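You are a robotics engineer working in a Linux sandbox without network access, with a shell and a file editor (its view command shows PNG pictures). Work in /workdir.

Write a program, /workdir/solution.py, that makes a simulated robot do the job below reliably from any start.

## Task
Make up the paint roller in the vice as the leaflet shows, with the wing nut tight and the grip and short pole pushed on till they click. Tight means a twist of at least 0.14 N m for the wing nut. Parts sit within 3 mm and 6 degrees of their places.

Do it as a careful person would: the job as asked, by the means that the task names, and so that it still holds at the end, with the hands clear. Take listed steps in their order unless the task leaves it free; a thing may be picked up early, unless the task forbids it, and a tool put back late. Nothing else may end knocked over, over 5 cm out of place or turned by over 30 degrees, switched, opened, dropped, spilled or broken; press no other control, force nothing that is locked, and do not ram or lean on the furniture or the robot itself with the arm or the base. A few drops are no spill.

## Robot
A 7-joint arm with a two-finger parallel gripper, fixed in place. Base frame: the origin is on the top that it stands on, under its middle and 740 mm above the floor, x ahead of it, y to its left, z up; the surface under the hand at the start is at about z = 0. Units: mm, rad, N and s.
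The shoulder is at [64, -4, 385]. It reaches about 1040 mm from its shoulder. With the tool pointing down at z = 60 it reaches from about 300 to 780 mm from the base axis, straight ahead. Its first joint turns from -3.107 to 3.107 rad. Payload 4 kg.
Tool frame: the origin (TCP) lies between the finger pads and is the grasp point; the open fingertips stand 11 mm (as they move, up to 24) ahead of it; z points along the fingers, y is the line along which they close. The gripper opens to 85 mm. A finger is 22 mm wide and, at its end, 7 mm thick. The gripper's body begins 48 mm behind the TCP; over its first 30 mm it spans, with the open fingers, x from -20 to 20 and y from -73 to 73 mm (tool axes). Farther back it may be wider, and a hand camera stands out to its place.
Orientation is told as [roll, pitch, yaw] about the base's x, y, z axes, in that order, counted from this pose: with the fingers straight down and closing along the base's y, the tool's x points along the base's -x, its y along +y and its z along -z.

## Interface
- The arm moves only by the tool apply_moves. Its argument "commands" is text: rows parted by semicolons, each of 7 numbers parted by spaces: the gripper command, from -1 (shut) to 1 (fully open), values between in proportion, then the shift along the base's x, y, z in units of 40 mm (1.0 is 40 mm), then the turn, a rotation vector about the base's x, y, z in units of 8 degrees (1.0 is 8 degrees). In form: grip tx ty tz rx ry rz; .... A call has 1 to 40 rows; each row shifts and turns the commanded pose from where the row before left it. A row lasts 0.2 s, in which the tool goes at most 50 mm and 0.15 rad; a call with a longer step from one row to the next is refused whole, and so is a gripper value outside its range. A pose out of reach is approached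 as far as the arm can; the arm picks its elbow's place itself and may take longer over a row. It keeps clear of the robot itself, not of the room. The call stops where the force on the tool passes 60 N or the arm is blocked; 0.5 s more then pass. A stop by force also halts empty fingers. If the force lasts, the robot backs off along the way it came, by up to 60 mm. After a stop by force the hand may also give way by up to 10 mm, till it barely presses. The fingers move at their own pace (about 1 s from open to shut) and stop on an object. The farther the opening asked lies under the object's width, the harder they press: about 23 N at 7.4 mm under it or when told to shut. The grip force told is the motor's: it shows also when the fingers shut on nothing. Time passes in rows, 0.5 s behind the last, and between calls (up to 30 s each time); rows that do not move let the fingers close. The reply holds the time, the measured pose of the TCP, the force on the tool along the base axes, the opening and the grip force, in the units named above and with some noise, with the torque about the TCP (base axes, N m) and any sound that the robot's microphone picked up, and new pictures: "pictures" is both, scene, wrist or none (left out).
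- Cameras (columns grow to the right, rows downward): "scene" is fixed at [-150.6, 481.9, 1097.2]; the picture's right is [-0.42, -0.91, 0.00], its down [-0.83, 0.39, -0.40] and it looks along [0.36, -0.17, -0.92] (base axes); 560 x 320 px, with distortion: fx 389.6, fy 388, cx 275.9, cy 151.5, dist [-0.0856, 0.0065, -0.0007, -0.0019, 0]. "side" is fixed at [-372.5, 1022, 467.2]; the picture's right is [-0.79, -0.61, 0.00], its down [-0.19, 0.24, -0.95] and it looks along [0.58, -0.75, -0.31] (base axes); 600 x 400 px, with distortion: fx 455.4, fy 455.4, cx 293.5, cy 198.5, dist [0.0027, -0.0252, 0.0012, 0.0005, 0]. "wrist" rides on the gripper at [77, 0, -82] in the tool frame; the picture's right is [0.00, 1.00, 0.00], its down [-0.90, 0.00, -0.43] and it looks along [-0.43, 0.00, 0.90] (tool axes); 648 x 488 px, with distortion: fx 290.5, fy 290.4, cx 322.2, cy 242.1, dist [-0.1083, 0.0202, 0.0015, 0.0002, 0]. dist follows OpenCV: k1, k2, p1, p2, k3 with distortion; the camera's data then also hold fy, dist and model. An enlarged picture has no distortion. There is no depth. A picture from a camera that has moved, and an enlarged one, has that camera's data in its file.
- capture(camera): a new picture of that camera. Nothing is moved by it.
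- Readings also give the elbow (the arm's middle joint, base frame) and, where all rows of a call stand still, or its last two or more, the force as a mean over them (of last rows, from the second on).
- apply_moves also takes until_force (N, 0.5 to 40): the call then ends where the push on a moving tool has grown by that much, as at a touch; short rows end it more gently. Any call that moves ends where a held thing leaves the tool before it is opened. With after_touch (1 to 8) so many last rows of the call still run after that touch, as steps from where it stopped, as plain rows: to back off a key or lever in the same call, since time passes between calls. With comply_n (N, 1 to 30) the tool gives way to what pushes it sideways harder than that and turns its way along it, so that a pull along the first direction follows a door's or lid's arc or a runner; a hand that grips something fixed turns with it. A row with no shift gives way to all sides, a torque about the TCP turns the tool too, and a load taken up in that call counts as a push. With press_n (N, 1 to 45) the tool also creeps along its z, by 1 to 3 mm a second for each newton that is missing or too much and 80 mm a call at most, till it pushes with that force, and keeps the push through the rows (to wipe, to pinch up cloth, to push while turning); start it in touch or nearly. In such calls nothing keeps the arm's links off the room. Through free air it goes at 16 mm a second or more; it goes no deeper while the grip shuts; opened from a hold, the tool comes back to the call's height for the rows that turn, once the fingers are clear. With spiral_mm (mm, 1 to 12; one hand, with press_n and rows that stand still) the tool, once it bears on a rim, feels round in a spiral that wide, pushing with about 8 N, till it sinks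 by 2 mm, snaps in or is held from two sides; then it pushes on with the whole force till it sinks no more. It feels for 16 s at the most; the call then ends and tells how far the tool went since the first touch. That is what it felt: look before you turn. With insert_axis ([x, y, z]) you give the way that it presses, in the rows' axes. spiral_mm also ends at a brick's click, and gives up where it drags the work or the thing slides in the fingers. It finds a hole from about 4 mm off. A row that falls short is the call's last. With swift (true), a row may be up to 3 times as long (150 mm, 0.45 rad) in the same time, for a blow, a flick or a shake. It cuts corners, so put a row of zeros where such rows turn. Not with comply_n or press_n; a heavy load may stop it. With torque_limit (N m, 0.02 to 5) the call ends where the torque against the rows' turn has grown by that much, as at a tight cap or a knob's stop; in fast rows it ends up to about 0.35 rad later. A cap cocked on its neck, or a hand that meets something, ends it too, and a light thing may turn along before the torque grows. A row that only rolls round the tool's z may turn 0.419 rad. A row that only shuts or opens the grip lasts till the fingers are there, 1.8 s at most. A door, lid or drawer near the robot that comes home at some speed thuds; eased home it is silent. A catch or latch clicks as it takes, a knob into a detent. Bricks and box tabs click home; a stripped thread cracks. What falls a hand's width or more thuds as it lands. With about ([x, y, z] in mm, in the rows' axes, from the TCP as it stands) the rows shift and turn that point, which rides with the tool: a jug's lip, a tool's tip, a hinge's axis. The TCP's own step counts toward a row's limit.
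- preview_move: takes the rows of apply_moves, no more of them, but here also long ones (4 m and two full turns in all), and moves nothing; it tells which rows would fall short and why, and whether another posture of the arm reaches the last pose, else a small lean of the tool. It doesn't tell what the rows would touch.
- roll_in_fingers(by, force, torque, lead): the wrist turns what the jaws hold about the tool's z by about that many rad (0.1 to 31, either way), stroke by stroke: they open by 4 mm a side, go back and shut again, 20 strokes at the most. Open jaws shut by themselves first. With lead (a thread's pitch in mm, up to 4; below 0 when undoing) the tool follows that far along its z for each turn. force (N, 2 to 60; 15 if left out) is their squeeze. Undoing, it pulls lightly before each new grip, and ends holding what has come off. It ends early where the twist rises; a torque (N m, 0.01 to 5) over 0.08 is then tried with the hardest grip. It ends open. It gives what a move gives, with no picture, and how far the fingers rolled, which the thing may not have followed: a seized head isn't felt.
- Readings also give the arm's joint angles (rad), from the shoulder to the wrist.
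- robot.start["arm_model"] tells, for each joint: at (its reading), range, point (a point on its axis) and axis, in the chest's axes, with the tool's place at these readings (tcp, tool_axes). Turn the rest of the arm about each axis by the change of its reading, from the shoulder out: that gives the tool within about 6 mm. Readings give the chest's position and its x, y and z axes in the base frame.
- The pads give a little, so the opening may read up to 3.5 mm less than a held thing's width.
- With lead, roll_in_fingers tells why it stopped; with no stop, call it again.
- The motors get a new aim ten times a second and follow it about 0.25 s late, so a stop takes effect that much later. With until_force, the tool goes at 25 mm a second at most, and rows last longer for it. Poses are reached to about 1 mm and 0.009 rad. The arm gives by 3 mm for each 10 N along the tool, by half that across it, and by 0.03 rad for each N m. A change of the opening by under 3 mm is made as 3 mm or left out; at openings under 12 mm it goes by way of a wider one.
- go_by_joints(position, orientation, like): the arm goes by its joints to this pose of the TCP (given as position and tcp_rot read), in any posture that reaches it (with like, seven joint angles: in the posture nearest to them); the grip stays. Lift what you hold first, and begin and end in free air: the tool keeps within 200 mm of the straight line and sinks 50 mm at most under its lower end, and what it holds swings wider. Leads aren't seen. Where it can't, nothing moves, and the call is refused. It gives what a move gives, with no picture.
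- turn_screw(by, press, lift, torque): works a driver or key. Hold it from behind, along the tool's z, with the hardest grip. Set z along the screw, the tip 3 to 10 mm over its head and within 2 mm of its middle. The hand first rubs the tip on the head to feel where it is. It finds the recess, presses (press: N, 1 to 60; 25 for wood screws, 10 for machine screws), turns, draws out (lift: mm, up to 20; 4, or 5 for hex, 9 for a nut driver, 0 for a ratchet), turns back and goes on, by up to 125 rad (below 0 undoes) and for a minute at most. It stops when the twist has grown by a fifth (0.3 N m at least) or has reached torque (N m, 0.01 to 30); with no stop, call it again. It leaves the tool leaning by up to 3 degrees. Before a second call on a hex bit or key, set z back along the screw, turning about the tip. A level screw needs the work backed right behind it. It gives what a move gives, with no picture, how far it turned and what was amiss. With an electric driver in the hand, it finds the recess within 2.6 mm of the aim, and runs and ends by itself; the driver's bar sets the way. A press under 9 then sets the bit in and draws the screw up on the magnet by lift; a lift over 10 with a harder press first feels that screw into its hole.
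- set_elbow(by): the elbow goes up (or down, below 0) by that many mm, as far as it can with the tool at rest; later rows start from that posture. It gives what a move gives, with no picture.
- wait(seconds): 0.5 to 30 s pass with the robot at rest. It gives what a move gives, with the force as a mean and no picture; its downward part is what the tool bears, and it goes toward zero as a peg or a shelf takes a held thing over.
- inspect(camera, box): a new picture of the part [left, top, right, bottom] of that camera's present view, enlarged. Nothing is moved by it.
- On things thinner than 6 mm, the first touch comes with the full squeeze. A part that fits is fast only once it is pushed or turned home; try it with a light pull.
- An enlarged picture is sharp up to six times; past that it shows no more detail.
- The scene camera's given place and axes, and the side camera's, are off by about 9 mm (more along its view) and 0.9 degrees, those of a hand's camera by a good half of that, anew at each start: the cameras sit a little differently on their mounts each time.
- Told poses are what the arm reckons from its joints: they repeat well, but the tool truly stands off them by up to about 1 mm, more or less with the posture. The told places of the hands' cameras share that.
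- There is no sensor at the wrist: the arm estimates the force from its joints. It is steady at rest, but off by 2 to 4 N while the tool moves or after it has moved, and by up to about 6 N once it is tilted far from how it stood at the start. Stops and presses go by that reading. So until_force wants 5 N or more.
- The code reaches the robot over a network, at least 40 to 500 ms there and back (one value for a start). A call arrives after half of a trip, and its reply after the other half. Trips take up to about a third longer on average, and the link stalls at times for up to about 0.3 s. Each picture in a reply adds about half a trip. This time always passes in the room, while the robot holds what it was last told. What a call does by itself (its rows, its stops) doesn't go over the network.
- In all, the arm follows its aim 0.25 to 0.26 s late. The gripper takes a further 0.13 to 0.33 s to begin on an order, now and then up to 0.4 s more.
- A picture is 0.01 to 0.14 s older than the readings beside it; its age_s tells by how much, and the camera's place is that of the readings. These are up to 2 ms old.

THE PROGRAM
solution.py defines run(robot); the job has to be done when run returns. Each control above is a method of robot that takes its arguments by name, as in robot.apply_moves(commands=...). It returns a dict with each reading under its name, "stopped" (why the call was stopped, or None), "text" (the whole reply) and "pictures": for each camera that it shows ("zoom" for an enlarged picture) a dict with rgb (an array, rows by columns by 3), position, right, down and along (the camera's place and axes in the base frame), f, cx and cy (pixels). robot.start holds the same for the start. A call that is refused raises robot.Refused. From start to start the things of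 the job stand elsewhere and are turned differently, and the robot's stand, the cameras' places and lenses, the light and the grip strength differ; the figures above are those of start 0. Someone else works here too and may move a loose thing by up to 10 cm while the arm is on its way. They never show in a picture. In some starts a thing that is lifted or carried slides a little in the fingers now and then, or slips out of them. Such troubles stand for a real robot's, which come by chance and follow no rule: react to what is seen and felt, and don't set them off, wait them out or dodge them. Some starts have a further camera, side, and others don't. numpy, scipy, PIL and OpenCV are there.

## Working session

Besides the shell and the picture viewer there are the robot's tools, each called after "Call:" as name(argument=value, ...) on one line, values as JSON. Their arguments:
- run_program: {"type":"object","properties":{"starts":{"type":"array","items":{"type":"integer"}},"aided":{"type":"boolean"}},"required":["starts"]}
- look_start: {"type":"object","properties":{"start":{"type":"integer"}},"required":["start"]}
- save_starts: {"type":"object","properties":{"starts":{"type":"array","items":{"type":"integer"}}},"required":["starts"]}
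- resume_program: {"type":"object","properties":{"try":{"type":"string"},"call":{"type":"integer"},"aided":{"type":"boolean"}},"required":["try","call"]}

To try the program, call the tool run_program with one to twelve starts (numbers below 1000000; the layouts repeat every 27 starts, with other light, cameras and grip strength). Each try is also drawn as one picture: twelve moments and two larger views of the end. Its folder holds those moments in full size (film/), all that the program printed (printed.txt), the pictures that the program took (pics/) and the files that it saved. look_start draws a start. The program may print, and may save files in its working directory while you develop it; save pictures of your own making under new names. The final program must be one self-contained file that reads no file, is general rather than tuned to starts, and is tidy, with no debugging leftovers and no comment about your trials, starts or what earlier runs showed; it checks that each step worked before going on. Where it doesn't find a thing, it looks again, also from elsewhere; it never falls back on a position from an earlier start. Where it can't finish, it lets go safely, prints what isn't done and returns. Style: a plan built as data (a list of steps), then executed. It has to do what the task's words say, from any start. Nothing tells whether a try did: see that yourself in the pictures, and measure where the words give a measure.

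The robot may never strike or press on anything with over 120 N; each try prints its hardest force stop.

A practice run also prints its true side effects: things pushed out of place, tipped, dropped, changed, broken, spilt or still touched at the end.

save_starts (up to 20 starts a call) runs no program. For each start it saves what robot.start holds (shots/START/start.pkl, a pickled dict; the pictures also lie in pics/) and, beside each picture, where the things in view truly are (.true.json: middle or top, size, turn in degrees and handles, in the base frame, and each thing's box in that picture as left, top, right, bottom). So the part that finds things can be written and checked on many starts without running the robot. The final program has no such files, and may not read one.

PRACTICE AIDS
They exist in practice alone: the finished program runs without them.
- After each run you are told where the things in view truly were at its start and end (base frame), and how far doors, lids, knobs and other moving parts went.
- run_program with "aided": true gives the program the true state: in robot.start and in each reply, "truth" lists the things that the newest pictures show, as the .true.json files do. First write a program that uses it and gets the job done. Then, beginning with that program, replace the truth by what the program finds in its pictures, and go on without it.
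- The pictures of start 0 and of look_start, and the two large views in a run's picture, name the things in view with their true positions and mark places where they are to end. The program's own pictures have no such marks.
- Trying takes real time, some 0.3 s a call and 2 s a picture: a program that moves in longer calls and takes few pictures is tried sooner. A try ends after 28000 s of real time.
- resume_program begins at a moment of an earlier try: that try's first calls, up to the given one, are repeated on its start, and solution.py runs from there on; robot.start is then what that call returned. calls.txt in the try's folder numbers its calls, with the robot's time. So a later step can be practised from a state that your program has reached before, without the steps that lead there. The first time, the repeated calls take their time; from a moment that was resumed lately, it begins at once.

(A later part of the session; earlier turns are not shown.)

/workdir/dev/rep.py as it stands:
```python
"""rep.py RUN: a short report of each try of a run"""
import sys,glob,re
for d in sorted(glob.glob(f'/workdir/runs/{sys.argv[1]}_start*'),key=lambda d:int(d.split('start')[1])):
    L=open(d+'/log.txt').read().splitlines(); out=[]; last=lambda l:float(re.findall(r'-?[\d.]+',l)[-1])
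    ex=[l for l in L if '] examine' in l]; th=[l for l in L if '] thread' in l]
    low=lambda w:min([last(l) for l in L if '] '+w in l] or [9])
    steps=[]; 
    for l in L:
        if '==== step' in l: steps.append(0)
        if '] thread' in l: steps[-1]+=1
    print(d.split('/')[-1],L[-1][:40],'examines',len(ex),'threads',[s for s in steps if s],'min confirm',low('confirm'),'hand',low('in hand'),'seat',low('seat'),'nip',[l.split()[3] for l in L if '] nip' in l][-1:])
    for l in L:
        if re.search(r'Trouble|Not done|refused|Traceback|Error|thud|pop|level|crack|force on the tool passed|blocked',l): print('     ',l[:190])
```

Call:
run_program(starts=[1,3,5,6,7,8,9,10,11,12,13,30], aided=true)

```text
start 1: the program ran to its end; ended at 1868 s after 697 calls; force stops 0; side effects: none; picture: runs/024_start1/film.png
truly, at the start (base frame, mm): 
truly, at the end (base frame, mm): spacer bush middle [432.0, 7.0, 60.0], turned -171.0 degrees; roller hub middle [431.0, 8.0, 79.0], turned 108.0 degrees; fleece sleeve middle [432.0, 8.0, 148.0], turned 8.0 degrees; roller hub middle [432.0, 7.0, 217.0], turned -66.0 degrees; wing nut middle [431.0, 7.0, 243.0], turned 44.0 degrees; roller grip middle [552.0, -114.0, 148.0], turned -137.0 degrees; short click pole middle [699.0, -260.0, 148.0], turned 46.0 degrees
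Trouble, trying to put the lower hub on the axle: the lower hub is no longer where it was seen.
The roller is made up.

start 3: the program ran to its end; ended at 1420 s after 541 calls; force stops 0; side effects: none; picture: runs/024_start3/film.png
truly, at the start (base frame, mm): spacer bush middle [172.0, 530.0, 5.0], turned -102.0 degrees; roller hub middle [170.0, 655.0, 14.0], turned 159.0 degrees; fleece sleeve middle [376.0, 538.0, 75.0], turned 19.0 degrees; roller hub middle [388.0, 711.0, 14.0], turned 94.0 degrees; wing nut middle [379.0, 381.0, 7.0], turned -11.0 degrees; roller grip middle [201.0, 308.0, 30.0], turned -177.0 degrees; short click pole middle [406.0, 155.0, 30.0], turned -180.0 degrees; leaflet middle [549.0, 339.0, 133.0], turned -91.0 degrees
truly, at the end (base frame, mm): spacer bush middle [310.0, 501.0, 60.0], turned 159.0 degrees; roller hub middle [310.0, 501.0, 79.0], turned 77.0 degrees; fleece sleeve middle [309.0, 501.0, 148.0], turned -136.0 degrees; roller hub middle [310.0, 501.0, 217.0], turned 173.0 degrees; wing nut middle [310.0, 500.0, 243.0], turned -166.0 degrees; roller grip middle [310.0, 329.0, 148.0], turned 179.0 degrees; short click pole middle [310.0, 122.0, 148.0], turned 179.0 degrees; leaflet middle [549.0, 339.0, 133.0], turned -91.0 degrees
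The roller is made up.

start 5: the program ran to its end; ended at 1277 s after 542 calls; force stops 0; side effects: none; picture: runs/024_start5/film.png
truly, at the start (base frame, mm): spacer bush middle [351.0, 547.0, 5.0], turned 132.0 degrees; roller hub middle [399.0, 479.0, 14.0], turned -67.0 degrees; fleece sleeve middle [226.0, 458.0, 75.0], turned -96.0 degrees; roller hub middle [298.0, 628.0, 14.0], turned 73.0 degrees; wing nut middle [298.0, 519.0, 7.0], turned -88.0 degrees; roller grip middle [201.0, 208.0, 30.0], turned -177.0 degrees; short click pole middle [406.0, 55.0, 30.0], turned -180.0 degrees; leaflet middle [562.0, 288.0, 133.0], turned -90.0 degrees
truly, at the end (base frame, mm): spacer bush middle [309.0, 401.0, 60.0], turned -156.0 degrees; roller hub middle [310.0, 401.0, 79.0], turned 153.0 degrees; fleece sleeve middle [310.0, 401.0, 148.0], turned 19.0 degrees; roller hub middle [310.0, 400.0, 217.0], turned 168.0 degrees; wing nut middle [310.0, 400.0, 243.0], turned -149.0 degrees; roller grip middle [310.0, 229.0, 148.0], turned 0.0 degrees; short click pole middle [310.0, 22.0, 148.0], turned 180.0 degrees
The roller is made up.

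start 6: the program ran to its end; ended at 1237 s after 508 calls; force stops 0; side effects: none; picture: runs/024_start6/film.png
truly, at the start (base frame, mm): spacer bush middle [34.0, 506.0, 5.0], turned 17.0 degrees; roller hub middle [132.0, 688.0, 14.0], turned -65.0 degrees; fleece sleeve middle [356.0, 687.0, 75.0], turned -123.0 degrees; roller hub middle [146.0, 606.0, 14.0], turned 118.0 degrees; wing nut middle [124.0, 536.0, 7.0], turned 21.0 degrees; roller grip middle [101.0, 308.0, 30.0], turned -177.0 degrees; short click pole middle [306.0, 155.0, 30.0], turned -180.0 degrees; leaflet middle [440.0, 327.0, 133.0], turned -90.0 degrees
truly, at the end (base frame, mm): spacer bush middle [209.0, 500.0, 60.0], turned 68.0 degrees; roller hub middle [210.0, 500.0, 79.0], turned -20.0 degrees; fleece sleeve middle [210.0, 500.0, 148.0], turned 23.0 degrees; roller hub middle [210.0, 500.0, 217.0], turned -117.0 degrees; wing nut middle [210.0, 500.0, 243.0], turned -165.0 degrees; roller grip middle [210.0, 329.0, 148.0], turned 179.0 degrees; short click pole middle [210.0, 122.0, 148.0], turned 180.0 degrees; leaflet middle [440.0, 327.0, 133.0], turned -90.0 degrees
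truly, parts that move: right window turns from 0 (shut) to 40 (open) degrees: 0 at the start, 0 to 0 on the way, 0 at the end
The roller is made up.

start 7: the program ran to its end; ended at 1068 s after 438 calls; force stops 0; side effects: none; picture: runs/024_start7/film.png
truly, at the start (base frame, mm): spacer bush middle [185.0, 374.0, 5.0], turned 160.0 degrees; roller hub middle [505.0, 634.0, 14.0], turned 91.0 degrees; fleece sleeve middle [406.0, 405.0, 75.0], turned 97.0 degrees; roller hub middle [404.0, 555.0, 14.0], turned 116.0 degrees; wing nut middle [304.0, 621.0, 7.0], turned 126.0 degrees; roller grip middle [201.0, 208.0, 30.0], turned -177.0 degrees; short click pole middle [406.0, 55.0, 30.0], turned 180.0 degrees; leaflet middle [564.0, 234.0, 133.0], turned -91.0 degrees
truly, at the end (base frame, mm): spacer bush middle [310.0, 399.0, 60.0], turned -178.0 degrees; roller hub middle [505.0, 634.0, 14.0], turned 91.0 degrees; fleece sleeve middle [406.0, 405.0, 75.0], turned 97.0 degrees; roller hub middle [50.0, 518.0, 19.0], turned 79.0 degrees; wing nut middle [304.0, 621.0, 7.0], turned 126.0 degrees; roller grip middle [201.0, 208.0, 30.0], turned -177.0 degrees; short click pole middle [406.0, 55.0, 30.0], turned 180.0 degrees
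Trouble, trying to put the lower hub on the axle: the lower hub cannot be mounted as it is held.
Trouble, trying to put the lower hub on the axle: the lower hub cannot be mounted as it is held.
Trouble, trying to put the lower hub on the axle: the lower hub cannot be mounted as it is held.
Trouble, trying to put the lower hub on the axle: a move ended early: the held thing left the tool; the commanded pose is now the measured one.
Trouble, trying to put the lower hub on the axle: the lower hub is no longer where it was seen.
Trouble, trying to put the lower hub on the axle: the lower hub cannot be mounted as it is held.
Not done: put the lower hub on the axle; put the sleeve on the lower hub; put the upper hub in the sleeve; put the wing nut on the axle; tighten the wing nut; push the grip on till it clicks; push the pole in till it clicks.

start 8: the program ran to its end; ended at 1353 s after 558 calls; force stops 0; side effects: none; picture: runs/024_start8/film.png
truly, at the start (base frame, mm): spacer bush middle [464.0, 668.0, 5.0], turned 72.0 degrees; roller hub middle [235.0, 570.0, 14.0], turned -63.0 degrees; fleece sleeve middle [408.0, 401.0, 75.0], turned -168.0 degrees; roller hub middle [312.0, 646.0, 14.0], turned 116.0 degrees; wing nut middle [65.0, 478.0, 7.0], turned -162.0 degrees; roller grip middle [201.0, 308.0, 30.0], turned -177.0 degrees; short click pole middle [406.0, 155.0, 30.0], turned -180.0 degrees
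truly, at the end (base frame, mm): spacer bush middle [310.0, 501.0, 60.0], turned -43.0 degrees; roller hub middle [310.0, 500.0, 79.0], turned -109.0 degrees; fleece sleeve middle [310.0, 500.0, 148.0], turned -173.0 degrees; roller hub middle [310.0, 500.0, 217.0], turned -134.0 degrees; wing nut middle [310.0, 500.0, 243.0], turned -149.0 degrees; roller grip middle [310.0, 329.0, 148.0], turned 179.0 degrees; short click pole middle [311.0, 122.0, 144.0], turned 170.0 degrees
truly, parts that move: right window turns from 0 (shut) to 40 (open) degrees: 0 at the start, 0 to 0 on the way, 0 at the end
The roller is made up.

start 9: the program ran to its end; ended at 1672 s after 758 calls; force stops 0; side effects: none; picture: runs/024_start9/film.png
truly, at the start (base frame, mm): spacer bush middle [440.0, 277.0, 5.0], turned 83.0 degrees; roller hub middle [314.0, 296.0, 14.0], turned -137.0 degrees; fleece sleeve middle [406.0, 98.0, 75.0], turned 160.0 degrees; roller hub middle [249.0, 378.0, 14.0], turned 122.0 degrees; wing nut middle [278.0, 501.0, 7.0], turned 83.0 degrees; roller grip middle [201.0, 8.0, 30.0], turned -177.0 degrees; short click pole middle [406.0, -145.0, 30.0], turned -180.0 degrees; leaflet middle [559.0, 21.0, 133.0], turned -88.0 degrees
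truly, at the end (base frame, mm): spacer bush middle [310.0, 200.0, 60.0], turned 63.0 degrees; roller hub middle [310.0, 200.0, 79.0], turned -106.0 degrees; fleece sleeve middle [310.0, 200.0, 148.0], turned -44.0 degrees; roller hub middle [311.0, 200.0, 217.0], turned -98.0 degrees; wing nut middle [310.0, 200.0, 243.0], turned 30.0 degrees; roller grip middle [310.0, 29.0, 148.0], turned 0.0 degrees; short click pole middle [310.0, -178.0, 148.0], turned 179.0 degrees
truly, parts that move: right window turns from 0 (shut) to 40 (open) degrees: 0 at the start, 0 to 0 on the way, 0 at the end
Trouble, trying to put the spacer on the axle: the spacer does not sit in its place.
The roller is made up.

start 10: the program ran to its end; ended at 1606 s after 688 calls; force stops 0; side effects: none; picture: runs/024_start10/film.png
truly, at the start (base frame, mm): spacer bush middle [479.0, 160.0, 5.0], turned 23.0 degrees; roller hub middle [753.0, 78.0, 14.0], turned 0.0 degrees; fleece sleeve middle [395.0, 289.0, 75.0], turned -70.0 degrees; roller hub middle [636.0, 196.0, 14.0], turned 26.0 degrees; wing nut middle [440.0, 32.0, 7.0], turned 171.0 degrees; roller grip middle [359.0, 75.0, 30.0], turned 138.0 degrees; short click pole middle [397.0, -178.0, 30.0], turned 135.0 degrees
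truly, at the end (base frame, mm): spacer bush middle [573.0, 134.0, 60.0], turned 8.0 degrees; roller hub middle [573.0, 134.0, 79.0], turned -30.0 degrees; fleece sleeve middle [574.0, 133.0, 148.0], turned 0.0 degrees; roller hub middle [817.0, 289.0, 22.0], turned -53.0 degrees; wing nut middle [440.0, 32.0, 7.0], turned 171.0 degrees; roller grip middle [359.0, 75.0, 30.0], turned 138.0 degrees; short click pole middle [397.0, -178.0, 30.0], turned 135.0 degrees
truly, parts that move: right window turns from 0 (shut) to 40 (open) degrees: 0 at the start, 0 to 0 on the way, 0 at the end
Trouble, trying to put the upper hub in the sleeve: a move ended early: the held thing left the tool; the commanded pose is now the measured one.
Trouble, trying to put the upper hub in the sleeve: the upper hub is no longer where it was seen.
Trouble, trying to put the upper hub in the sleeve: the upper hub is not to be found.
Trouble, trying to put the upper hub in the sleeve: the upper hub is not to be found.
Trouble, trying to put the upper hub in the sleeve: the upper hub is not to be found.
Trouble, trying to put the upper hub in the sleeve: the upper hub is not to be found.
Not done: put the upper hub in the sleeve; put the wing nut on the axle; tighten the wing nut; push the grip on till it clicks; push the pole in till it clicks.

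start 11: the program ran to its end; ended at 1343 s after 575 calls; force stops 0; side effects: none; picture: runs/024_start11/film.png
truly, at the start (base frame, mm): 
truly, at the end (base frame, mm): spacer bush middle [311.0, 450.0, 60.0], turned -170.0 degrees; roller hub middle [310.0, 450.0, 79.0], turned 65.0 degrees; fleece sleeve middle [311.0, 449.0, 148.0], turned 6.0 degrees; roller hub middle [310.0, 449.0, 217.0], turned -78.0 degrees; wing nut middle [310.0, 450.0, 243.0], turned -136.0 degrees; roller grip middle [310.0, 279.0, 148.0], turned 179.0 degrees; short click pole middle [310.0, 72.0, 148.0], turned 180.0 degrees; leaflet middle [546.0, 321.0, 133.0], turned -87.0 degrees
The roller is made up.

start 12: the program ran to its end; ended at 1530 s after 626 calls; force stops 0; side effects: none; picture: runs/024_start12/film.png
truly, at the start (base frame, mm): 
truly, at the end (base frame, mm): spacer bush middle [261.0, 400.0, 60.0], turned 84.0 degrees; roller hub middle [260.0, 400.0, 79.0], turned 117.0 degrees; fleece sleeve middle [261.0, 401.0, 148.0], turned -107.0 degrees; roller hub middle [260.0, 400.0, 217.0], turned -108.0 degrees; wing nut middle [260.0, 400.0, 243.0], turned -164.0 degrees; roller grip middle [260.0, 229.0, 148.0], turned 0.0 degrees; short click pole middle [260.0, 22.0, 148.0], turned 180.0 degrees
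Trouble, trying to put the spacer on the axle: the fingers did not shut on the spacer.
The roller is made up.

start 13: the program ran to its end; ended at 2107 s after 766 calls; force stops 0; side effects: none; picture: runs/024_start13/film.png
truly, at the start (base frame, mm): spacer bush middle [228.0, 439.0, 5.0], turned -32.0 degrees; roller hub middle [212.0, 367.0, 14.0], turned -63.0 degrees; fleece sleeve middle [432.0, 640.0, 75.0], turned 63.0 degrees; roller hub middle [271.0, 593.0, 14.0], turned 130.0 degrees; wing nut middle [339.0, 525.0, 7.0], turned -80.0 degrees; roller grip middle [201.0, 208.0, 30.0], turned -177.0 degrees; short click pole middle [406.0, 55.0, 30.0], turned -180.0 degrees
truly, at the end (base frame, mm): spacer bush middle [310.0, 400.0, 60.0], turned -54.0 degrees; roller hub middle [310.0, 400.0, 79.0], turned -143.0 degrees; fleece sleeve middle [432.0, 640.0, 75.0], turned 63.0 degrees; roller hub middle [271.0, 593.0, 14.0], turned 130.0 degrees; wing nut middle [339.0, 525.0, 7.0], turned -80.0 degrees; roller grip middle [201.0, 208.0, 30.0], turned -177.0 degrees; short click pole middle [406.0, 55.0, 30.0], turned -180.0 degrees
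truly, parts that move: right window turns from 0 (shut) to 40 (open) degrees: 0 at the start, 0 to 0 on the way, 0 at the end
Trouble, trying to put the sleeve on the lower hub: the sleeve is not to be found.
Trouble, trying to put the sleeve on the lower hub: the sleeve is not to be found.
Trouble, trying to put the sleeve on the lower hub: the sleeve is not to be found.
Trouble, trying to put the sleeve on the lower hub: the sleeve is not to be found.
Trouble, trying to put the sleeve on the lower hub: the sleeve is not to be found.
Trouble, trying to put the sleeve on the lower hub: the sleeve is not to be found.
Not done: put the sleeve on the lower hub; put the upper hub in the sleeve; put the wing nut on the axle; tighten the wing nut; push the grip on till it clicks; push the pole in till it clicks.

start 30: the program ran to its end; ended at 1312 s after 565 calls; force stops 0; side effects: none; picture: runs/024_start30/film.png
truly, at the start (base frame, mm): spacer bush middle [172.0, 530.0, 5.0], turned -102.0 degrees; roller hub middle [170.0, 655.0, 14.0], turned 159.0 degrees; fleece sleeve middle [376.0, 538.0, 75.0], turned 19.0 degrees; roller hub middle [388.0, 710.0, 14.0], turned 94.0 degrees; wing nut middle [379.0, 381.0, 7.0], turned -11.0 degrees; roller grip middle [201.0, 308.0, 30.0], turned -177.0 degrees; short click pole middle [406.0, 155.0, 30.0], turned 180.0 degrees; leaflet middle [549.0, 339.0, 133.0], turned -91.0 degrees
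truly, at the end (base frame, mm): spacer bush middle [310.0, 501.0, 60.0], turned 166.0 degrees; roller hub middle [310.0, 500.0, 79.0], turned 98.0 degrees; fleece sleeve middle [311.0, 500.0, 148.0], turned -91.0 degrees; roller hub middle [310.0, 500.0, 217.0], turned 53.0 degrees; wing nut middle [310.0, 500.0, 243.0], turned -150.0 degrees; roller grip middle [310.0, 329.0, 148.0], turned 179.0 degrees; short click pole middle [310.0, 122.0, 148.0], turned 179.0 degrees; leaflet middle [549.0, 339.0, 133.0], turned -91.0 degrees
truly, parts that move: right window turns from 0 (shut) to 40 (open) degrees: 0 at the start, 0 to 0 on the way, 0 at the end
The roller is made up.
```

```bash
cd /workdir && python3 dev/rep.py 024; sed -n '/==== step 9/,$p' runs/024_start8/log.txt | cut -c1-200
```

```text
024_start1 [1476s c696] end t 1867.4 examines 24 threads [1, 1, 1, 1, 1, 1, 1] min confirm 0.04 hand 0.44 seat 0.55 nip ['0.67']
      [754s c185] Trouble, trying to put the lower hub on the axle: the lower hub is no longer where it was seen.
      [1241s c445] hop refused [ 0.1   0.35 -0.34  2.13 -2.04 -0.36  0.43] [-0.07  0.27 -0.15  2.09 -1.26  0.26  1.03] [526.1 119.  271.6] [579.27 120.72 344.84]
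024_start3 [1215s c541] end t 1419.7 examines 7 threads [2, 1, 1, 1, 1, 1, 1] min confirm 0.59 hand 0.5 seat 0.57 nip ['0.73']
024_start5 [1162s c541] end t 1277.4 examines 7 threads [1, 1, 1, 1, 1, 1, 1] min confirm 0.61 hand 0.48 seat 0.56 nip ['0.81']
      [712s c174] hop refused [ 1.28  1.23 -0.    1.03  0.66  1.28  0.83] [ 0.92  0.85 -0.17  0.88 -0.32  1.8  -0.61] [392.8 484.5  89.6] [238.21 489.63 359.06]
024_start6 [1165s c508] end t 1236.9 examines 7 threads [1, 1, 1, 1, 1, 1, 1] min confirm 0.62 hand 0.54 seat 0.57 nip ['0.56']
024_start7 [1124s c438] end t 1067.7 examines 14 threads [7] min confirm 0.17 hand 0.67 seat 0.29 nip []
      [772s c231] Trouble, trying to put the lower hub on the axle: the lower hub cannot be mounted as it is held.
      [811s c261] Trouble, trying to put the lower hub on the axle: the lower hub cannot be mounted as it is held.
      [862s c291] Trouble, trying to put the lower hub on the axle: the lower hub cannot be mounted as it is held.
      [865s c292] Trouble, trying to put the lower hub on the axle: a move ended early: the held thing left the tool; the commanded pose is now the measured one.
      [899s c312] Trouble, trying to put the lower hub on the axle: the lower hub is no longer where it was seen.
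      [1091s c413] Trouble, trying to put the lower hub on the axle: the lower hub cannot be mounted as it is held.
      [1124s c438] Not done: put the lower hub on the axle; put the sleeve on the lower hub; put the upper hub in the sleeve; put the wing nut on the axle; tighten the wing nut; push the grip on t
024_start8 [1175s c557] end t 1352.4 examines 7 threads [1, 1, 1, 1, 1, 2, 1] min confirm 0.56 hand 0.53 seat 0.45 nip ['0.84']
      [640s c130] hop refused [ 0.92  1.15 -0.06  1.33 -1.63  0.13 -1.27] [ 1.24  0.83 -0.06  0.91 -2.07 -0.7  -1.67] [461.7 659.2  75.1] [470.33 751.86 474.3 ]
024_start9 [1333s c758] end t 1671.9 examines 13 threads [7, 1, 1, 1, 11, 1, 1] min confirm 0.48 hand 0.43 seat 0.4 nip ['0.86']
      [811s c277] Trouble, trying to put the spacer on the axle: the spacer does not sit in its place.
024_start10 [1425s c688] end t 1606.2 examines 45 threads [8, 1, 1] min confirm 0.01 hand 0.43 seat 0.22 nip []
      [941s c366]     go_by_joints the held thing left the tool; the commanded pose is now the measured o thud [750.1, 197.8, 276.5] [-0.5, 1.8, -7.3]
      [941s c366] Trouble, trying to put the upper hub in the sleeve: a move ended early: the held thing left the tool; the commanded pose is now the measured one.
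      [958s c387] Trouble, trying to put the upper hub in the sleeve: the upper hub is no longer where it was seen.
      [1083s c455] Trouble, trying to put the upper hub in the sleeve: the upper hub is not to be found.
      [1201s c517] Trouble, trying to put the upper hub in the sleeve: the upper hub is not to be found.
      [1321s c606] Trouble, trying to put the upper hub in the sleeve: the upper hub is not to be found.
      [1421s c682] Trouble, trying to put the upper hub in the sleeve: the upper hub is not to be found.
      [1425s c688] Not done: put the upper hub in the sleeve; put the wing nut on the axle; tighten the wing nut; push the grip on till it clicks; push the pole in till it clicks.
024_start11 [1209s c575] end t 1342.5 examines 7 threads [7, 1, 1, 1, 1, 1, 1] min confirm 0.5 hand 0.39 seat 0.44 nip ['0.61']
024_start12 [1321s c624] end t 1529.9 examines 14 threads [1, 1, 1, 1, 1, 1, 1] min confirm 0.63 hand 0.58 seat 0.52 nip ['0.7']
      [663s c140] Trouble, trying to put the spacer on the axle: the fingers did not shut on the spacer.
      [1095s c393] hop refused [ 0.3   1.07 -0.21  1.77 -1.06  1.58 -2.77] [ 0.12  1.41 -0.24  2.13 -1.44  1.63 -2.77] [234.8 392.1 301.5] [266.24 380.47 279.33]
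      [1095s c393] hop refused [ 0.3   1.07 -0.21  1.77 -1.06  1.58 -2.77] [ 0.21  1.24 -0.23  1.95 -1.25  1.61 -2.77] [234.8 392.1 301.5] [243.02 389.02 295.02]
024_start13 [1604s c766] end t 2107.4 examines 72 threads [2, 1] min confirm 0.79 hand 0.78 seat 0.8 nip []
      [941s c322] Trouble, trying to put the sleeve on the lower hub: the sleeve is not to be found.
      [1128s c419] Trouble, trying to put the sleeve on the lower hub: the sleeve is not to be found.
      [1249s c503] Trouble, trying to put the sleeve on the lower hub: the sleeve is not to be found.
      [1358s c583] Trouble, trying to put the sleeve on the lower hub: the sleeve is not to be found.
      [1476s c667] Trouble, trying to put the sleeve on the lower hub: the sleeve is not to be found.
      [1598s c760] Trouble, trying to put the sleeve on the lower hub: the sleeve is not to be found.
      [1604s c766] Not done: put the sleeve on the lower hub; put the upper hub in the sleeve; put the wing nut on the axle; tighten the wing nut; push the grip on till it clicks; push the pole in
024_start30 [1175s c565] end t 1312.2 examines 7 threads [7, 1, 1, 1, 1, 1, 1] min confirm 0.63 hand 0.59 seat 0.55 nip ['0.63']
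[1108s c459] ==== step 9 push the grip on till it clicks t 1179.1
[1110s c459] take grip [[  1.    -0.    -0.  ] [-51.    -0.    10.72]] [ 0.    0.   66.85] 0.77
[1114s c465] confirm grip [201.24 307.14  30.29] [-0.03 -0.07  0.29] 0 0.7
          show 25 [201.24 307.14  30.29] [([201.0, 308.0, 30.0], -177.0, 90)]
[1118s c474] shut 28.7 [ 0.04  0.34 -0.29] [-1.8   1.18 -0.12]
[1121s c476] bring 0.15 [311.   391.07 147.02]
[1124s c480] in hand grip [ 0.04 -0.04 -0.2 ] [-0.    0.23  0.37] [-0.41  0.    0.  ] 0.58 0.72
          show 26 [312.27 262.39 147.59] [([312.0, 263.0, 147.0], -177.0, 90)]
[1126s c483]    press 52.39 [ 0.   1.1 -1.7] [-0.53 -0.26 52.39]
[1127s c484]     apply_moves stopped in row 9: the force on the tool changed by as much as was aske None [310.6, 297.6, 157.8] [-0.4, 1.0, -1.3]
[1127s c484]    press 42.37 [-0.4  1.  -1.3] [-0.89  0.64 42.37]
[1127s c485]     apply_moves stopped in row 4: the force on the tool changed by as much as was aske None [310.4, 298.2, 157.9] [-0.3, 1.9, -0.7]
[1127s c485]    press 41.77 [-0.3  1.9 -0.7] [-1.09  0.74 41.77]
[1128s c486]     apply_moves stopped in row 3: the force on the tool changed by as much as was aske None [310.4, 298.4, 157.9] [-0.7, 1.8, -1.5]
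[1128s c486]    press 41.57 [-0.7  1.8 -1.5] [-1.09  0.74 41.57]
[1129s c487]     apply_moves stopped in row 10: the force on the tool changed by as much as was ask None [310.4, 310.7, 157.8] [-0.4, 2.5, -1.0]
[1129s c487]    press 29.35 [-0.4  2.5 -1. ] [-0.82  0.22 29.35]
[1129s c488]     apply_moves stopped in row 8: the force on the tool changed by as much as was aske None [310.4, 320.3, 158.0] [-1.0, 2.1, -0.7]
[1129s c488]    press 19.75 [-1.   2.1 -0.7] [-0.78  0.42 19.75]
[1130s c489]     apply_moves stopped in row 3: the force on the tool changed by as much as was aske None [310.4, 320.7, 158.0] [-0.9, 2.1, -1.2]
[1130s c489]    press 19.35 [-0.9  2.1 -1.2] [-0.78  0.42 19.35]
[1131s c490]     apply_moves stopped in row 6: the force on the tool changed by as much as was aske None [310.6, 325.1, 157.9] [-0.2, 1.8, -1.4]
[1131s c490]    press 14.95 [-0.2  1.8 -1.4] [-0.57  0.31 14.95]
[1131s c491]     apply_moves stopped in row 3: the force on the tool changed by as much as was aske None [310.5, 327.0, 157.9] [-0.2, 2.3, -1.9]
[1131s c491]    press 13.04 [-0.2  2.3 -1.9] [-0.76  0.36 13.04]
[1132s c492]     apply_moves stopped in row 4: the force on the tool changed by as much as was aske None [310.5, 328.8, 157.9] [-0.6, 3.7, -2.1]
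[1132s c492]    press 11.24 [-0.6  3.7 -2.1] [-0.76  0.36 11.24]
[1132s c493]     apply_moves stopped in row 3: the force on the tool changed by as much as was aske None [310.4, 328.9, 158.0] [0.0, 2.0, -1.0]
[1132s c493]    press 11.16 [ 0.  2. -1.] [-0.8   0.36 11.16]
[1133s c494]     apply_moves stopped in row 3: the force on the tool changed by as much as was aske None [310.4, 328.9, 157.9] [0.8, 2.4, -1.2]
[1133s c494]    press 11.16 [ 0.8  2.4 -1.2] [-0.8   0.26 11.16]
[1133s c494] thread [0. 0. 0.] 11.16
[1134s c497] in hand grip [-0.15  0.03 -0.25] [ 0.01 -2.01 -0.17] [-0.33 -0.   -0.  ] 0.49 0.76
          show 27 [311.17 312.55 147.11] [([310.0, 313.0, 146.0], 141.0, 92)]
[1135s c500]    press 16.61 [-3.   2.7  6.1] [-0.9   1.28 16.61]
[1136s c501]     apply_moves stopped in row 5: the force on the tool changed by as much as was aske None [310.6, 324.5, 158.1] [1.3, 2.1, -1.3]
[1136s c501]    press 15.96 [ 1.3  2.1 -1.3] [-0.76  0.73 15.96]
[1137s c502]     apply_moves stopped in row 14: the force on the tool changed by as much as was ask None [310.4, 339.5, 158.1] [0.4, 0.4, -1.4]
[1137s c502]    press 1.01 [ 0.01 -4.73  0.2 ] [-0.8   0.46  1.01]
[1138s c503]    press 0.85 [ 0.18 -2.47 -0.7 ] [-0.82  0.26  0.85]
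[1138s c503] thread [0. 0. 0.] 0.85
[1138s c504] push [ 0.7 -4.6 -0.2] [310.3 339.8 158.1]
[1139s c505] push [ 0.6 -7.7  0.8] [310.3 339.9 158.1]
[1139s c506] push [ 0.  -9.2  1.4] [310.3 340.  158.1]
[1140s c507] push [  0.3 -11.5   2. ] [310.2 340.  158.1]
[1140s c508] push [  0.7 -13.6   2.7] [310.  340.  158.4]
[1141s c509]     apply_moves  snap [310.0, 341.0, 158.9] [-0.4, -15.6, 3.0]
[1141s c509] push [ -0.4 -15.6   3. ] [310.  341.  158.9]
[1147s c518] seat grip [-1.32  2.12 -0.61] [ 0. -1. -0.] 0.81
          show 28 [309.7  329.18 148.88] [([310.0, 329.0, 148.0], 180.0, 90)]
[1147s c518] ==== step 10 push the pole in till it clicks t 1283.2
[1149s c518] take pole [[ -1.    -0.     0.  ] [180.    -0.    10.86]] [ 0.    0.   65.51] 0.7
[1151s c523] confirm pole [406.76 154.15  30.02] [-0.22  0.21  0.02] 0 0.59
          show 29 [406.76 154.15  30.02] [([406.0, 155.0, 30.0], -180.0, 90)]
[1155s c532] shut 24.1 [ 0.15 -0.66 -0.33] [-2.57  1.87 -1.21]
[1157s c534] bring 0.96 [311.32 301.57 146.96]
[1162s c538] in hand pole [-0.01  0.14 -3.18] [ 0.03 -2.15 -0.15] [0. 0. 0.] 0.0 0.6
          show 30 [312.65  66.13 150.18] [([312.0, 67.0, 147.0], 179.0, 90)]
[1162s c538] bring 0.91 [311.32 301.57 146.96]
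[1164s c541] in hand pole [-0.02  0.05  0.54] [ 0.01  0.11 -0.03] [0. 0. 0.] 0.0 0.61
          show 31 [312.58  65.8  146.52] [([312.0, 67.0, 143.0], 157.0, 92)]
[1166s c544]    press 41.63 [ 0.1  1.  -2.3] [-0.47 -0.72 41.63]
[1168s c545]     apply_moves stopped in row 30: the force on the tool changed by as much as was ask snap [311.0, 121.2, 155.7] [-0.7, 0.5, -0.8]
[1168s c545]    press -0.04 [-0.7  0.5 -0.8] [ 0.73 -0.07 -0.04]
[1168s c545] thread [0. 0. 0.] -0.04
[1173s c552] seat pole [-0.89  0.49  0.89] [ 0.   -1.   -0.02] 0.57
          show 32 [311.09 120.71 144.12] [([311.0, 122.0, 144.0], 170.0, 91)]
[1173s c552] ==== step 11 let go and take the hand clear t 1344.0
[1175s c557] The roller is made up.
[1175s c557] end t 1352.4
```

```bash
cd /workdir && grep -E "examine|take|bring|confirm|Trouble|shut|left the" runs/024_start7/log.txt | cut -c1-150; echo; grep -E "examine sleeve" runs/024_start13/log.txt | cut -c1-120 | head -14; echo; sed -n '/==== step 6/,$p' runs/024_start10/log.txt | grep -E "examine upper|take|bring|confirm|Trouble|shut|left the|seat" | cut -c1-150 | head -24
```

```text
[225s c51] examine sleeve [405.51 403.53  75.  ] [0. 0. 1.] 0.46 [0.46]
[296s c60] examine pole [405.28  53.97  30.  ] [-0. -1.  0.] 0.5 [0.41, 0.31, 0.28, 0.24, 0.23, 0.23]
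[357s c68] examine grip [200.84 206.16  30.  ] [ 0. -1.  0.] 0.67 [0.68, 0.4, 0.38, 0.38, 0.38, 0.38]
[388s c76] examine lower hub [403.17 553.48  14.  ] [ 0. -0. -1.] 0.7 [0.7, 0.32, 0.29, 0.28, 0.28, 0.28]
[416s c83] examine upper hub [500.64 628.97  14.  ] [ 0. -0. -1.] 0.28 [0.27, 0.25, 0.2, 0.19, 0.19, 0.19]
[467s c91] examine spacer [185.3  372.53   5.  ] [0. 0. 1.] 0.62 [0.62, 0.25, 0.24, 0.22, 0.21, 0.21]
[545s c99] examine wing nut [300.88 617.18   7.  ] [0.81 0.58 0.  ] 0.49 [0.5, 0.49, 0.49, 0.38, 0.2, 0.19]
[651s c117] take spacer [[-0.64 -0.   -0.77] [11.21 -0.   25.83]] [ 0.    0.   47.24] 2.66
[661s c125] confirm spacer [185.18 373.67   5.64] [-0.12  1.14  0.64] 0 0.72
[666s c134] shut 19.6 [ 0.45 -0.23  0.06] [1.31 1.45 1.9 ]
[670s c136] bring 0.92 [309.76 399.11  54.96]
[757s c213] take lower hub [[-0.17 -0.    0.98] [ 0.69 -0.    5.06]] [ 0.   0.  55.5] 1.95
[764s c220] confirm lower hub [403.35 553.98  14.2 ] [0.18 0.5  0.2 ] 0 0.88
[770s c229] shut 44.4 [ 0.37 -0.27 -0.28] [1.8  0.59 2.54]
[772s c231] Trouble, trying to put the lower hub on the axle: the lower hub cannot be mounted as it is held.
[797s c243] take lower hub [[ 0. -0.  1.] [-0. -0.  5.]] [ 0.    0.   53.71] 2.12
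[804s c250] confirm lower hub [ 49.52 518.37  13.91] [-0.03 -0.24 -0.09] 0 0.82
[808s c259] shut 45.6 [-0.46 -0.1  -0.19] [1.06 1.05 1.34]
[811s c261] Trouble, trying to put the lower hub on the axle: the lower hub cannot be mounted as it is held.
[846s c274] take lower hub [[ 0. -0.  1.] [-0. -0.  5.]] [ 0.    0.   53.71] 2.1
[853s c280] confirm lower hub [ 49.28 517.32  14.01] [-0.27 -1.3   0.01] 0 0.84
[859s c289] shut 45.6 [ 0.07  0.03 -0.49] [1.16 1.88 2.99]
[862s c291] Trouble, trying to put the lower hub on the axle: the lower hub cannot be mounted as it is held.
[865s c292]     go_by_joints the held thing left the tool; the commanded pose is now the measured o None [49.0, 517.8, 86.8] [1.6, -0.3, 2.2]
[865s c292] Trouble, trying to put the lower hub on the axle: a move ended early: the held thing left the tool; the commanded pose is now the measured
[892s c306] take lower hub [[ 0. -0.  1.] [-0. -0.  5.]] [ 0.    0.   53.71] 2.09
[899s c312] confirm lower hub [ 48.07 516.99  14.03] [-1.48 -1.63  0.03] 0 0.17
[899s c312] Trouble, trying to put the lower hub on the axle: the lower hub is no longer where it was seen.
[956s c354] examine sleeve [405.38 403.38  75.  ] [0. 0. 1.] 0.51 [0.51]
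[987s c363] examine pole [405.32  53.54  30.  ] [-0. -1.  0.] 0.51 [0.44, 0.33, 0.3, 0.25, 0.24, 0.22]
[1004s c371] examine grip [200.76 206.04  30.  ] [ 0. -1.  0.] 0.64 [0.65, 0.44, 0.4, 0.39, 0.34, 0.33]
[1018s c378] examine lower hub [ 56.93 505.35  14.  ] [ 0. -0. -1.] 0.72 [0.72, 0.26, 0.24, 0.24, 0.23, 0.23]
[1032s c385] examine upper hub [500.43 627.    14.  ] [0. 0. 1.] 0.22 [0.2, 0.19, 0.19, 0.17, 0.16, 0.16]
[1038s c389] examine upper hub [ 84.9  491.18  20.  ] [ 0.95 -0.   -0.31] 0.17 [0.16, 0.14, 0.13, 0.12, 0.12, 0.12]
[1063s c396] examine wing nut [300.83 617.09   7.  ] [0.81 0.59 0.  ] 0.51 [0.51, 0.51, 0.51, 0.41, 0.22, 0.21]
[1076s c396] take lower hub [[ 0.17 -0.    0.98] [-0.69 -0.    5.06]] [ 0.   0.  55.5] 2.11
[1084s c402] confirm lower hub [ 56.76 505.66  14.01] [-0.17  0.3   0.01] 0 0.8
[1089s c411] shut 44.0 [-0.19 -0.53  0.11] [1.3  0.51 3.12]
[1091s c413] Trouble, trying to put the lower hub on the axle: the lower hub cannot be mounted as it is held.
[1091s c413] ==== step 11 let go and take the hand clear t 1012.6

[204s c49] examine sleeve [531.7  822.44  75.  ] [0. 0. 1.] 0.08 [0.08]
[218s c59] examine sleeve [547.32  28.92  75.  ] [0. 0. 1.] 0.19 [0.19]
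[224s c64] examine sleeve [-104.52  516.82   75.  ] [0. 0. 1.] 0.18 [0.19]
[228s c67] examine sleeve [-57.43 271.43  75.  ] [0. 0. 1.] 0.13 [0.13]
[252s c75] examine sleeve [-101.15  308.06   27.  ] [ 0. -1.  0.] 0.15 [0.15, 0.15, 0.14, 0.11, 0.1, 0.1]
[258s c79] examine sleeve [-94.47 423.55  75.  ] [0. 0. 1.] 0.16 [0.15]
[813s c264] examine sleeve [405.17 317.68  75.  ] [0. 0. 1.] 0.18 [0.18]
[817s c268] examine sleeve [-34.04 265.74  75.  ] [0. 0. 1.] 0.09 [0.08]
[822s c272] examine sleeve [-53.4  656.91  75.  ] [0. 0. 1.] 0.07 [0.07]
[831s c279] examine sleeve [-106.91  491.45   75.  ] [0. 0. 1.] 0.12 [0.12]
[835s c283] examine sleeve [507.89 762.44  75.  ] [0. 0. 1.] 0.06 [0.06]
[841s c288] examine sleeve [  3.8  242.78  75.  ] [0. 0. 1.] 0.1 [0.09]
[995s c354] examine sleeve [-101.35  326.88   27.  ] [-0. -1.  0.] 0.15 [0.15, 0.14, 0.13, 0.1, 0.1, 0.1]
[1006s c365] examine sleeve [527.97  39.09  75.  ] [0. 0. 1.] 0.18 [0.18]

[928s c348] take upper hub [[ 0. -0.  1.] [-0. -0. 15.]] [ 0.    0.   43.71] 2.57
[933s c354] confirm upper hub [636.73 195.55  14.1 ] [0.41 0.46 0.1 ] 0 0.85
[937s c363] shut 46.1 [ 0.25  0.07 -0.7 ] [-1.04  0.89  0.78]
[940s c365] bring 0.23 [573.42 133.63 230.37]
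[941s c366]     go_by_joints the held thing left the tool; the commanded pose is now the measured o thud [750.1, 197.8, 276.5] [-0.5, 1.8, -7.3]
[941s c366] Trouble, trying to put the upper hub in the sleeve: a move ended early: the held thing left the tool; the commanded pose is now the measur
[953s c381] take upper hub [[ 0. -0.  1.] [-0. -0. 15.]] [ 0.    0.   43.71] 1.94
[958s c387] confirm upper hub [539.48 465.2   14.  ] [ 0.32 -0.78  0.  ] 0 0.01
[958s c387] Trouble, trying to put the upper hub in the sleeve: the upper hub is no longer where it was seen.
[962s c392] seat upper hub [ 0.07 -0.32  3.04] [-0.  0. -1.] 0.22
[1055s c447] examine upper hub [819.06 291.49  14.  ] [ 0. -0. -1.] 0.3 [0.3, 0.19, 0.14, 0.13, 0.13, 0.13]
[1083s c455] Trouble, trying to put the upper hub in the sleeve: the upper hub is not to be found.
[1091s c459] seat upper hub [ 0.24  0.94 -3.33] [-0.    0.01 -1.  ] 0.24
[1177s c508] examine upper hub [813.93 289.72  14.  ] [ 0. -0. -1.] 0.23 [0.22, 0.16, 0.15, 0.13, 0.11, 0.1]
[1201s c517] Trouble, trying to put the upper hub in the sleeve: the upper hub is not to be found.
[1205s c520] seat upper hub [-0.2  -1.21 -1.57] [-0.  0. -1.] 0.28
[1272s c574] examine upper hub [819.41 292.15  14.  ] [ 0. -0. -1.] 0.25 [0.22, 0.19, 0.16, 0.15, 0.13, 0.12]
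[1321s c606] Trouble, trying to put the upper hub in the sleeve: the upper hub is not to be found.
[1324s c609] seat upper hub [ 0.09 -0.76 -5.47] [-0.   -0.01 -1.  ] 0.25
[1399s c674] examine upper hub [816.78 293.1   14.  ] [ 0. -0. -1.] 0.3 [0.3, 0.2, 0.16, 0.15, 0.15, 0.14]
[1421s c682] Trouble, trying to put the upper hub in the sleeve: the upper hub is not to be found.
[1421s c682] ==== step 11 let go and take the hand clear t 1583.4
```

```bash
cd /workdir && grep -A1 "examine upper hub" runs/024_start7/log.txt | grep show | cut -c1-60; grep -A1 "examine upper hub" runs/024_start10/log.txt | grep show | cut -c1-120; ls runs/024_start13/pics | head -30; python3 - <<'EOF'
import cv2,numpy as np,glob
def im(f): return cv2.resize(cv2.imread(f),(480,360),interpolation=cv2.INTER_AREA) 
def two(f): 
    i=cv2.imread(f); return [cv2.resize(i[:,j:j+648],(480,360),interpolation=cv2.INTER_AREA) for j in range(0,i.shape[1],648)]
import re
def shows(run,word):
    L=open(f'runs/{run}/log.txt').read().splitlines()
    return [int(L[i+1].split()[1]) for i,l in enumerate(L) if word in l]
a=two(f'runs/024_start7/show{shows("024_start7","examine upper hub")[0]:03d}.jpg'); b=two(f'runs/024_start10/show{shows("024_start10","examine upper hub")[1]:03d}.jpg')
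P=sorted(glob.glob('runs/024_start13/pics/*wrist.png'))
c=[im(f) for f in P[2:6]]
cv2.imwrite('pics/m.png',np.vstack([np.hstack((a+b+[a[0]*0]*4)[:4]),np.hstack(c)]))
EOF
```

```text
          show 5 [500.64 628.97  14.  ] [([505.0, 634.0, 14.
          show 27 [500.43 627.    14.  ] []
          show 28 [ 84.9  491.18  20.  ] []
          show 16 [753.39  78.23  14.  ] [([753.0, 78.0, 14.0], 0.0, 0)]
          show 42 [819.06 291.49  14.  ] [([817.0, 289.0, 22.0], -53.0, 23)]
          show 47 [813.93 289.72  14.  ] [([817.0, 289.0, 22.0], -53.0, 23)]
          show 52 [819.41 292.15  14.  ] [([817.0, 289.0, 22.0], -53.0, 23)]
          show 67 [816.78 293.1   14.  ] [([817.0, 289.0, 22.0], -53.0, 23)]
000_scene.json
000_scene.png
000_side.json
000_side.png
000_wrist.json
000_wrist.png
006_wrist.json
006_wrist.png
007_zoom.json
007_zoom.png
013_wrist.json
013_wrist.png
016_wrist.json
016_wrist.png
020_wrist.json
020_wrist.png
025_wrist.json
025_wrist.png
030_wrist.json
030_wrist.png
034_wrist.json
034_wrist.png
037_wrist.json
037_wrist.png
042_wrist.json
042_wrist.png
051_wrist.json
051_wrist.png
055_wrist.json
055_wrist.png
```

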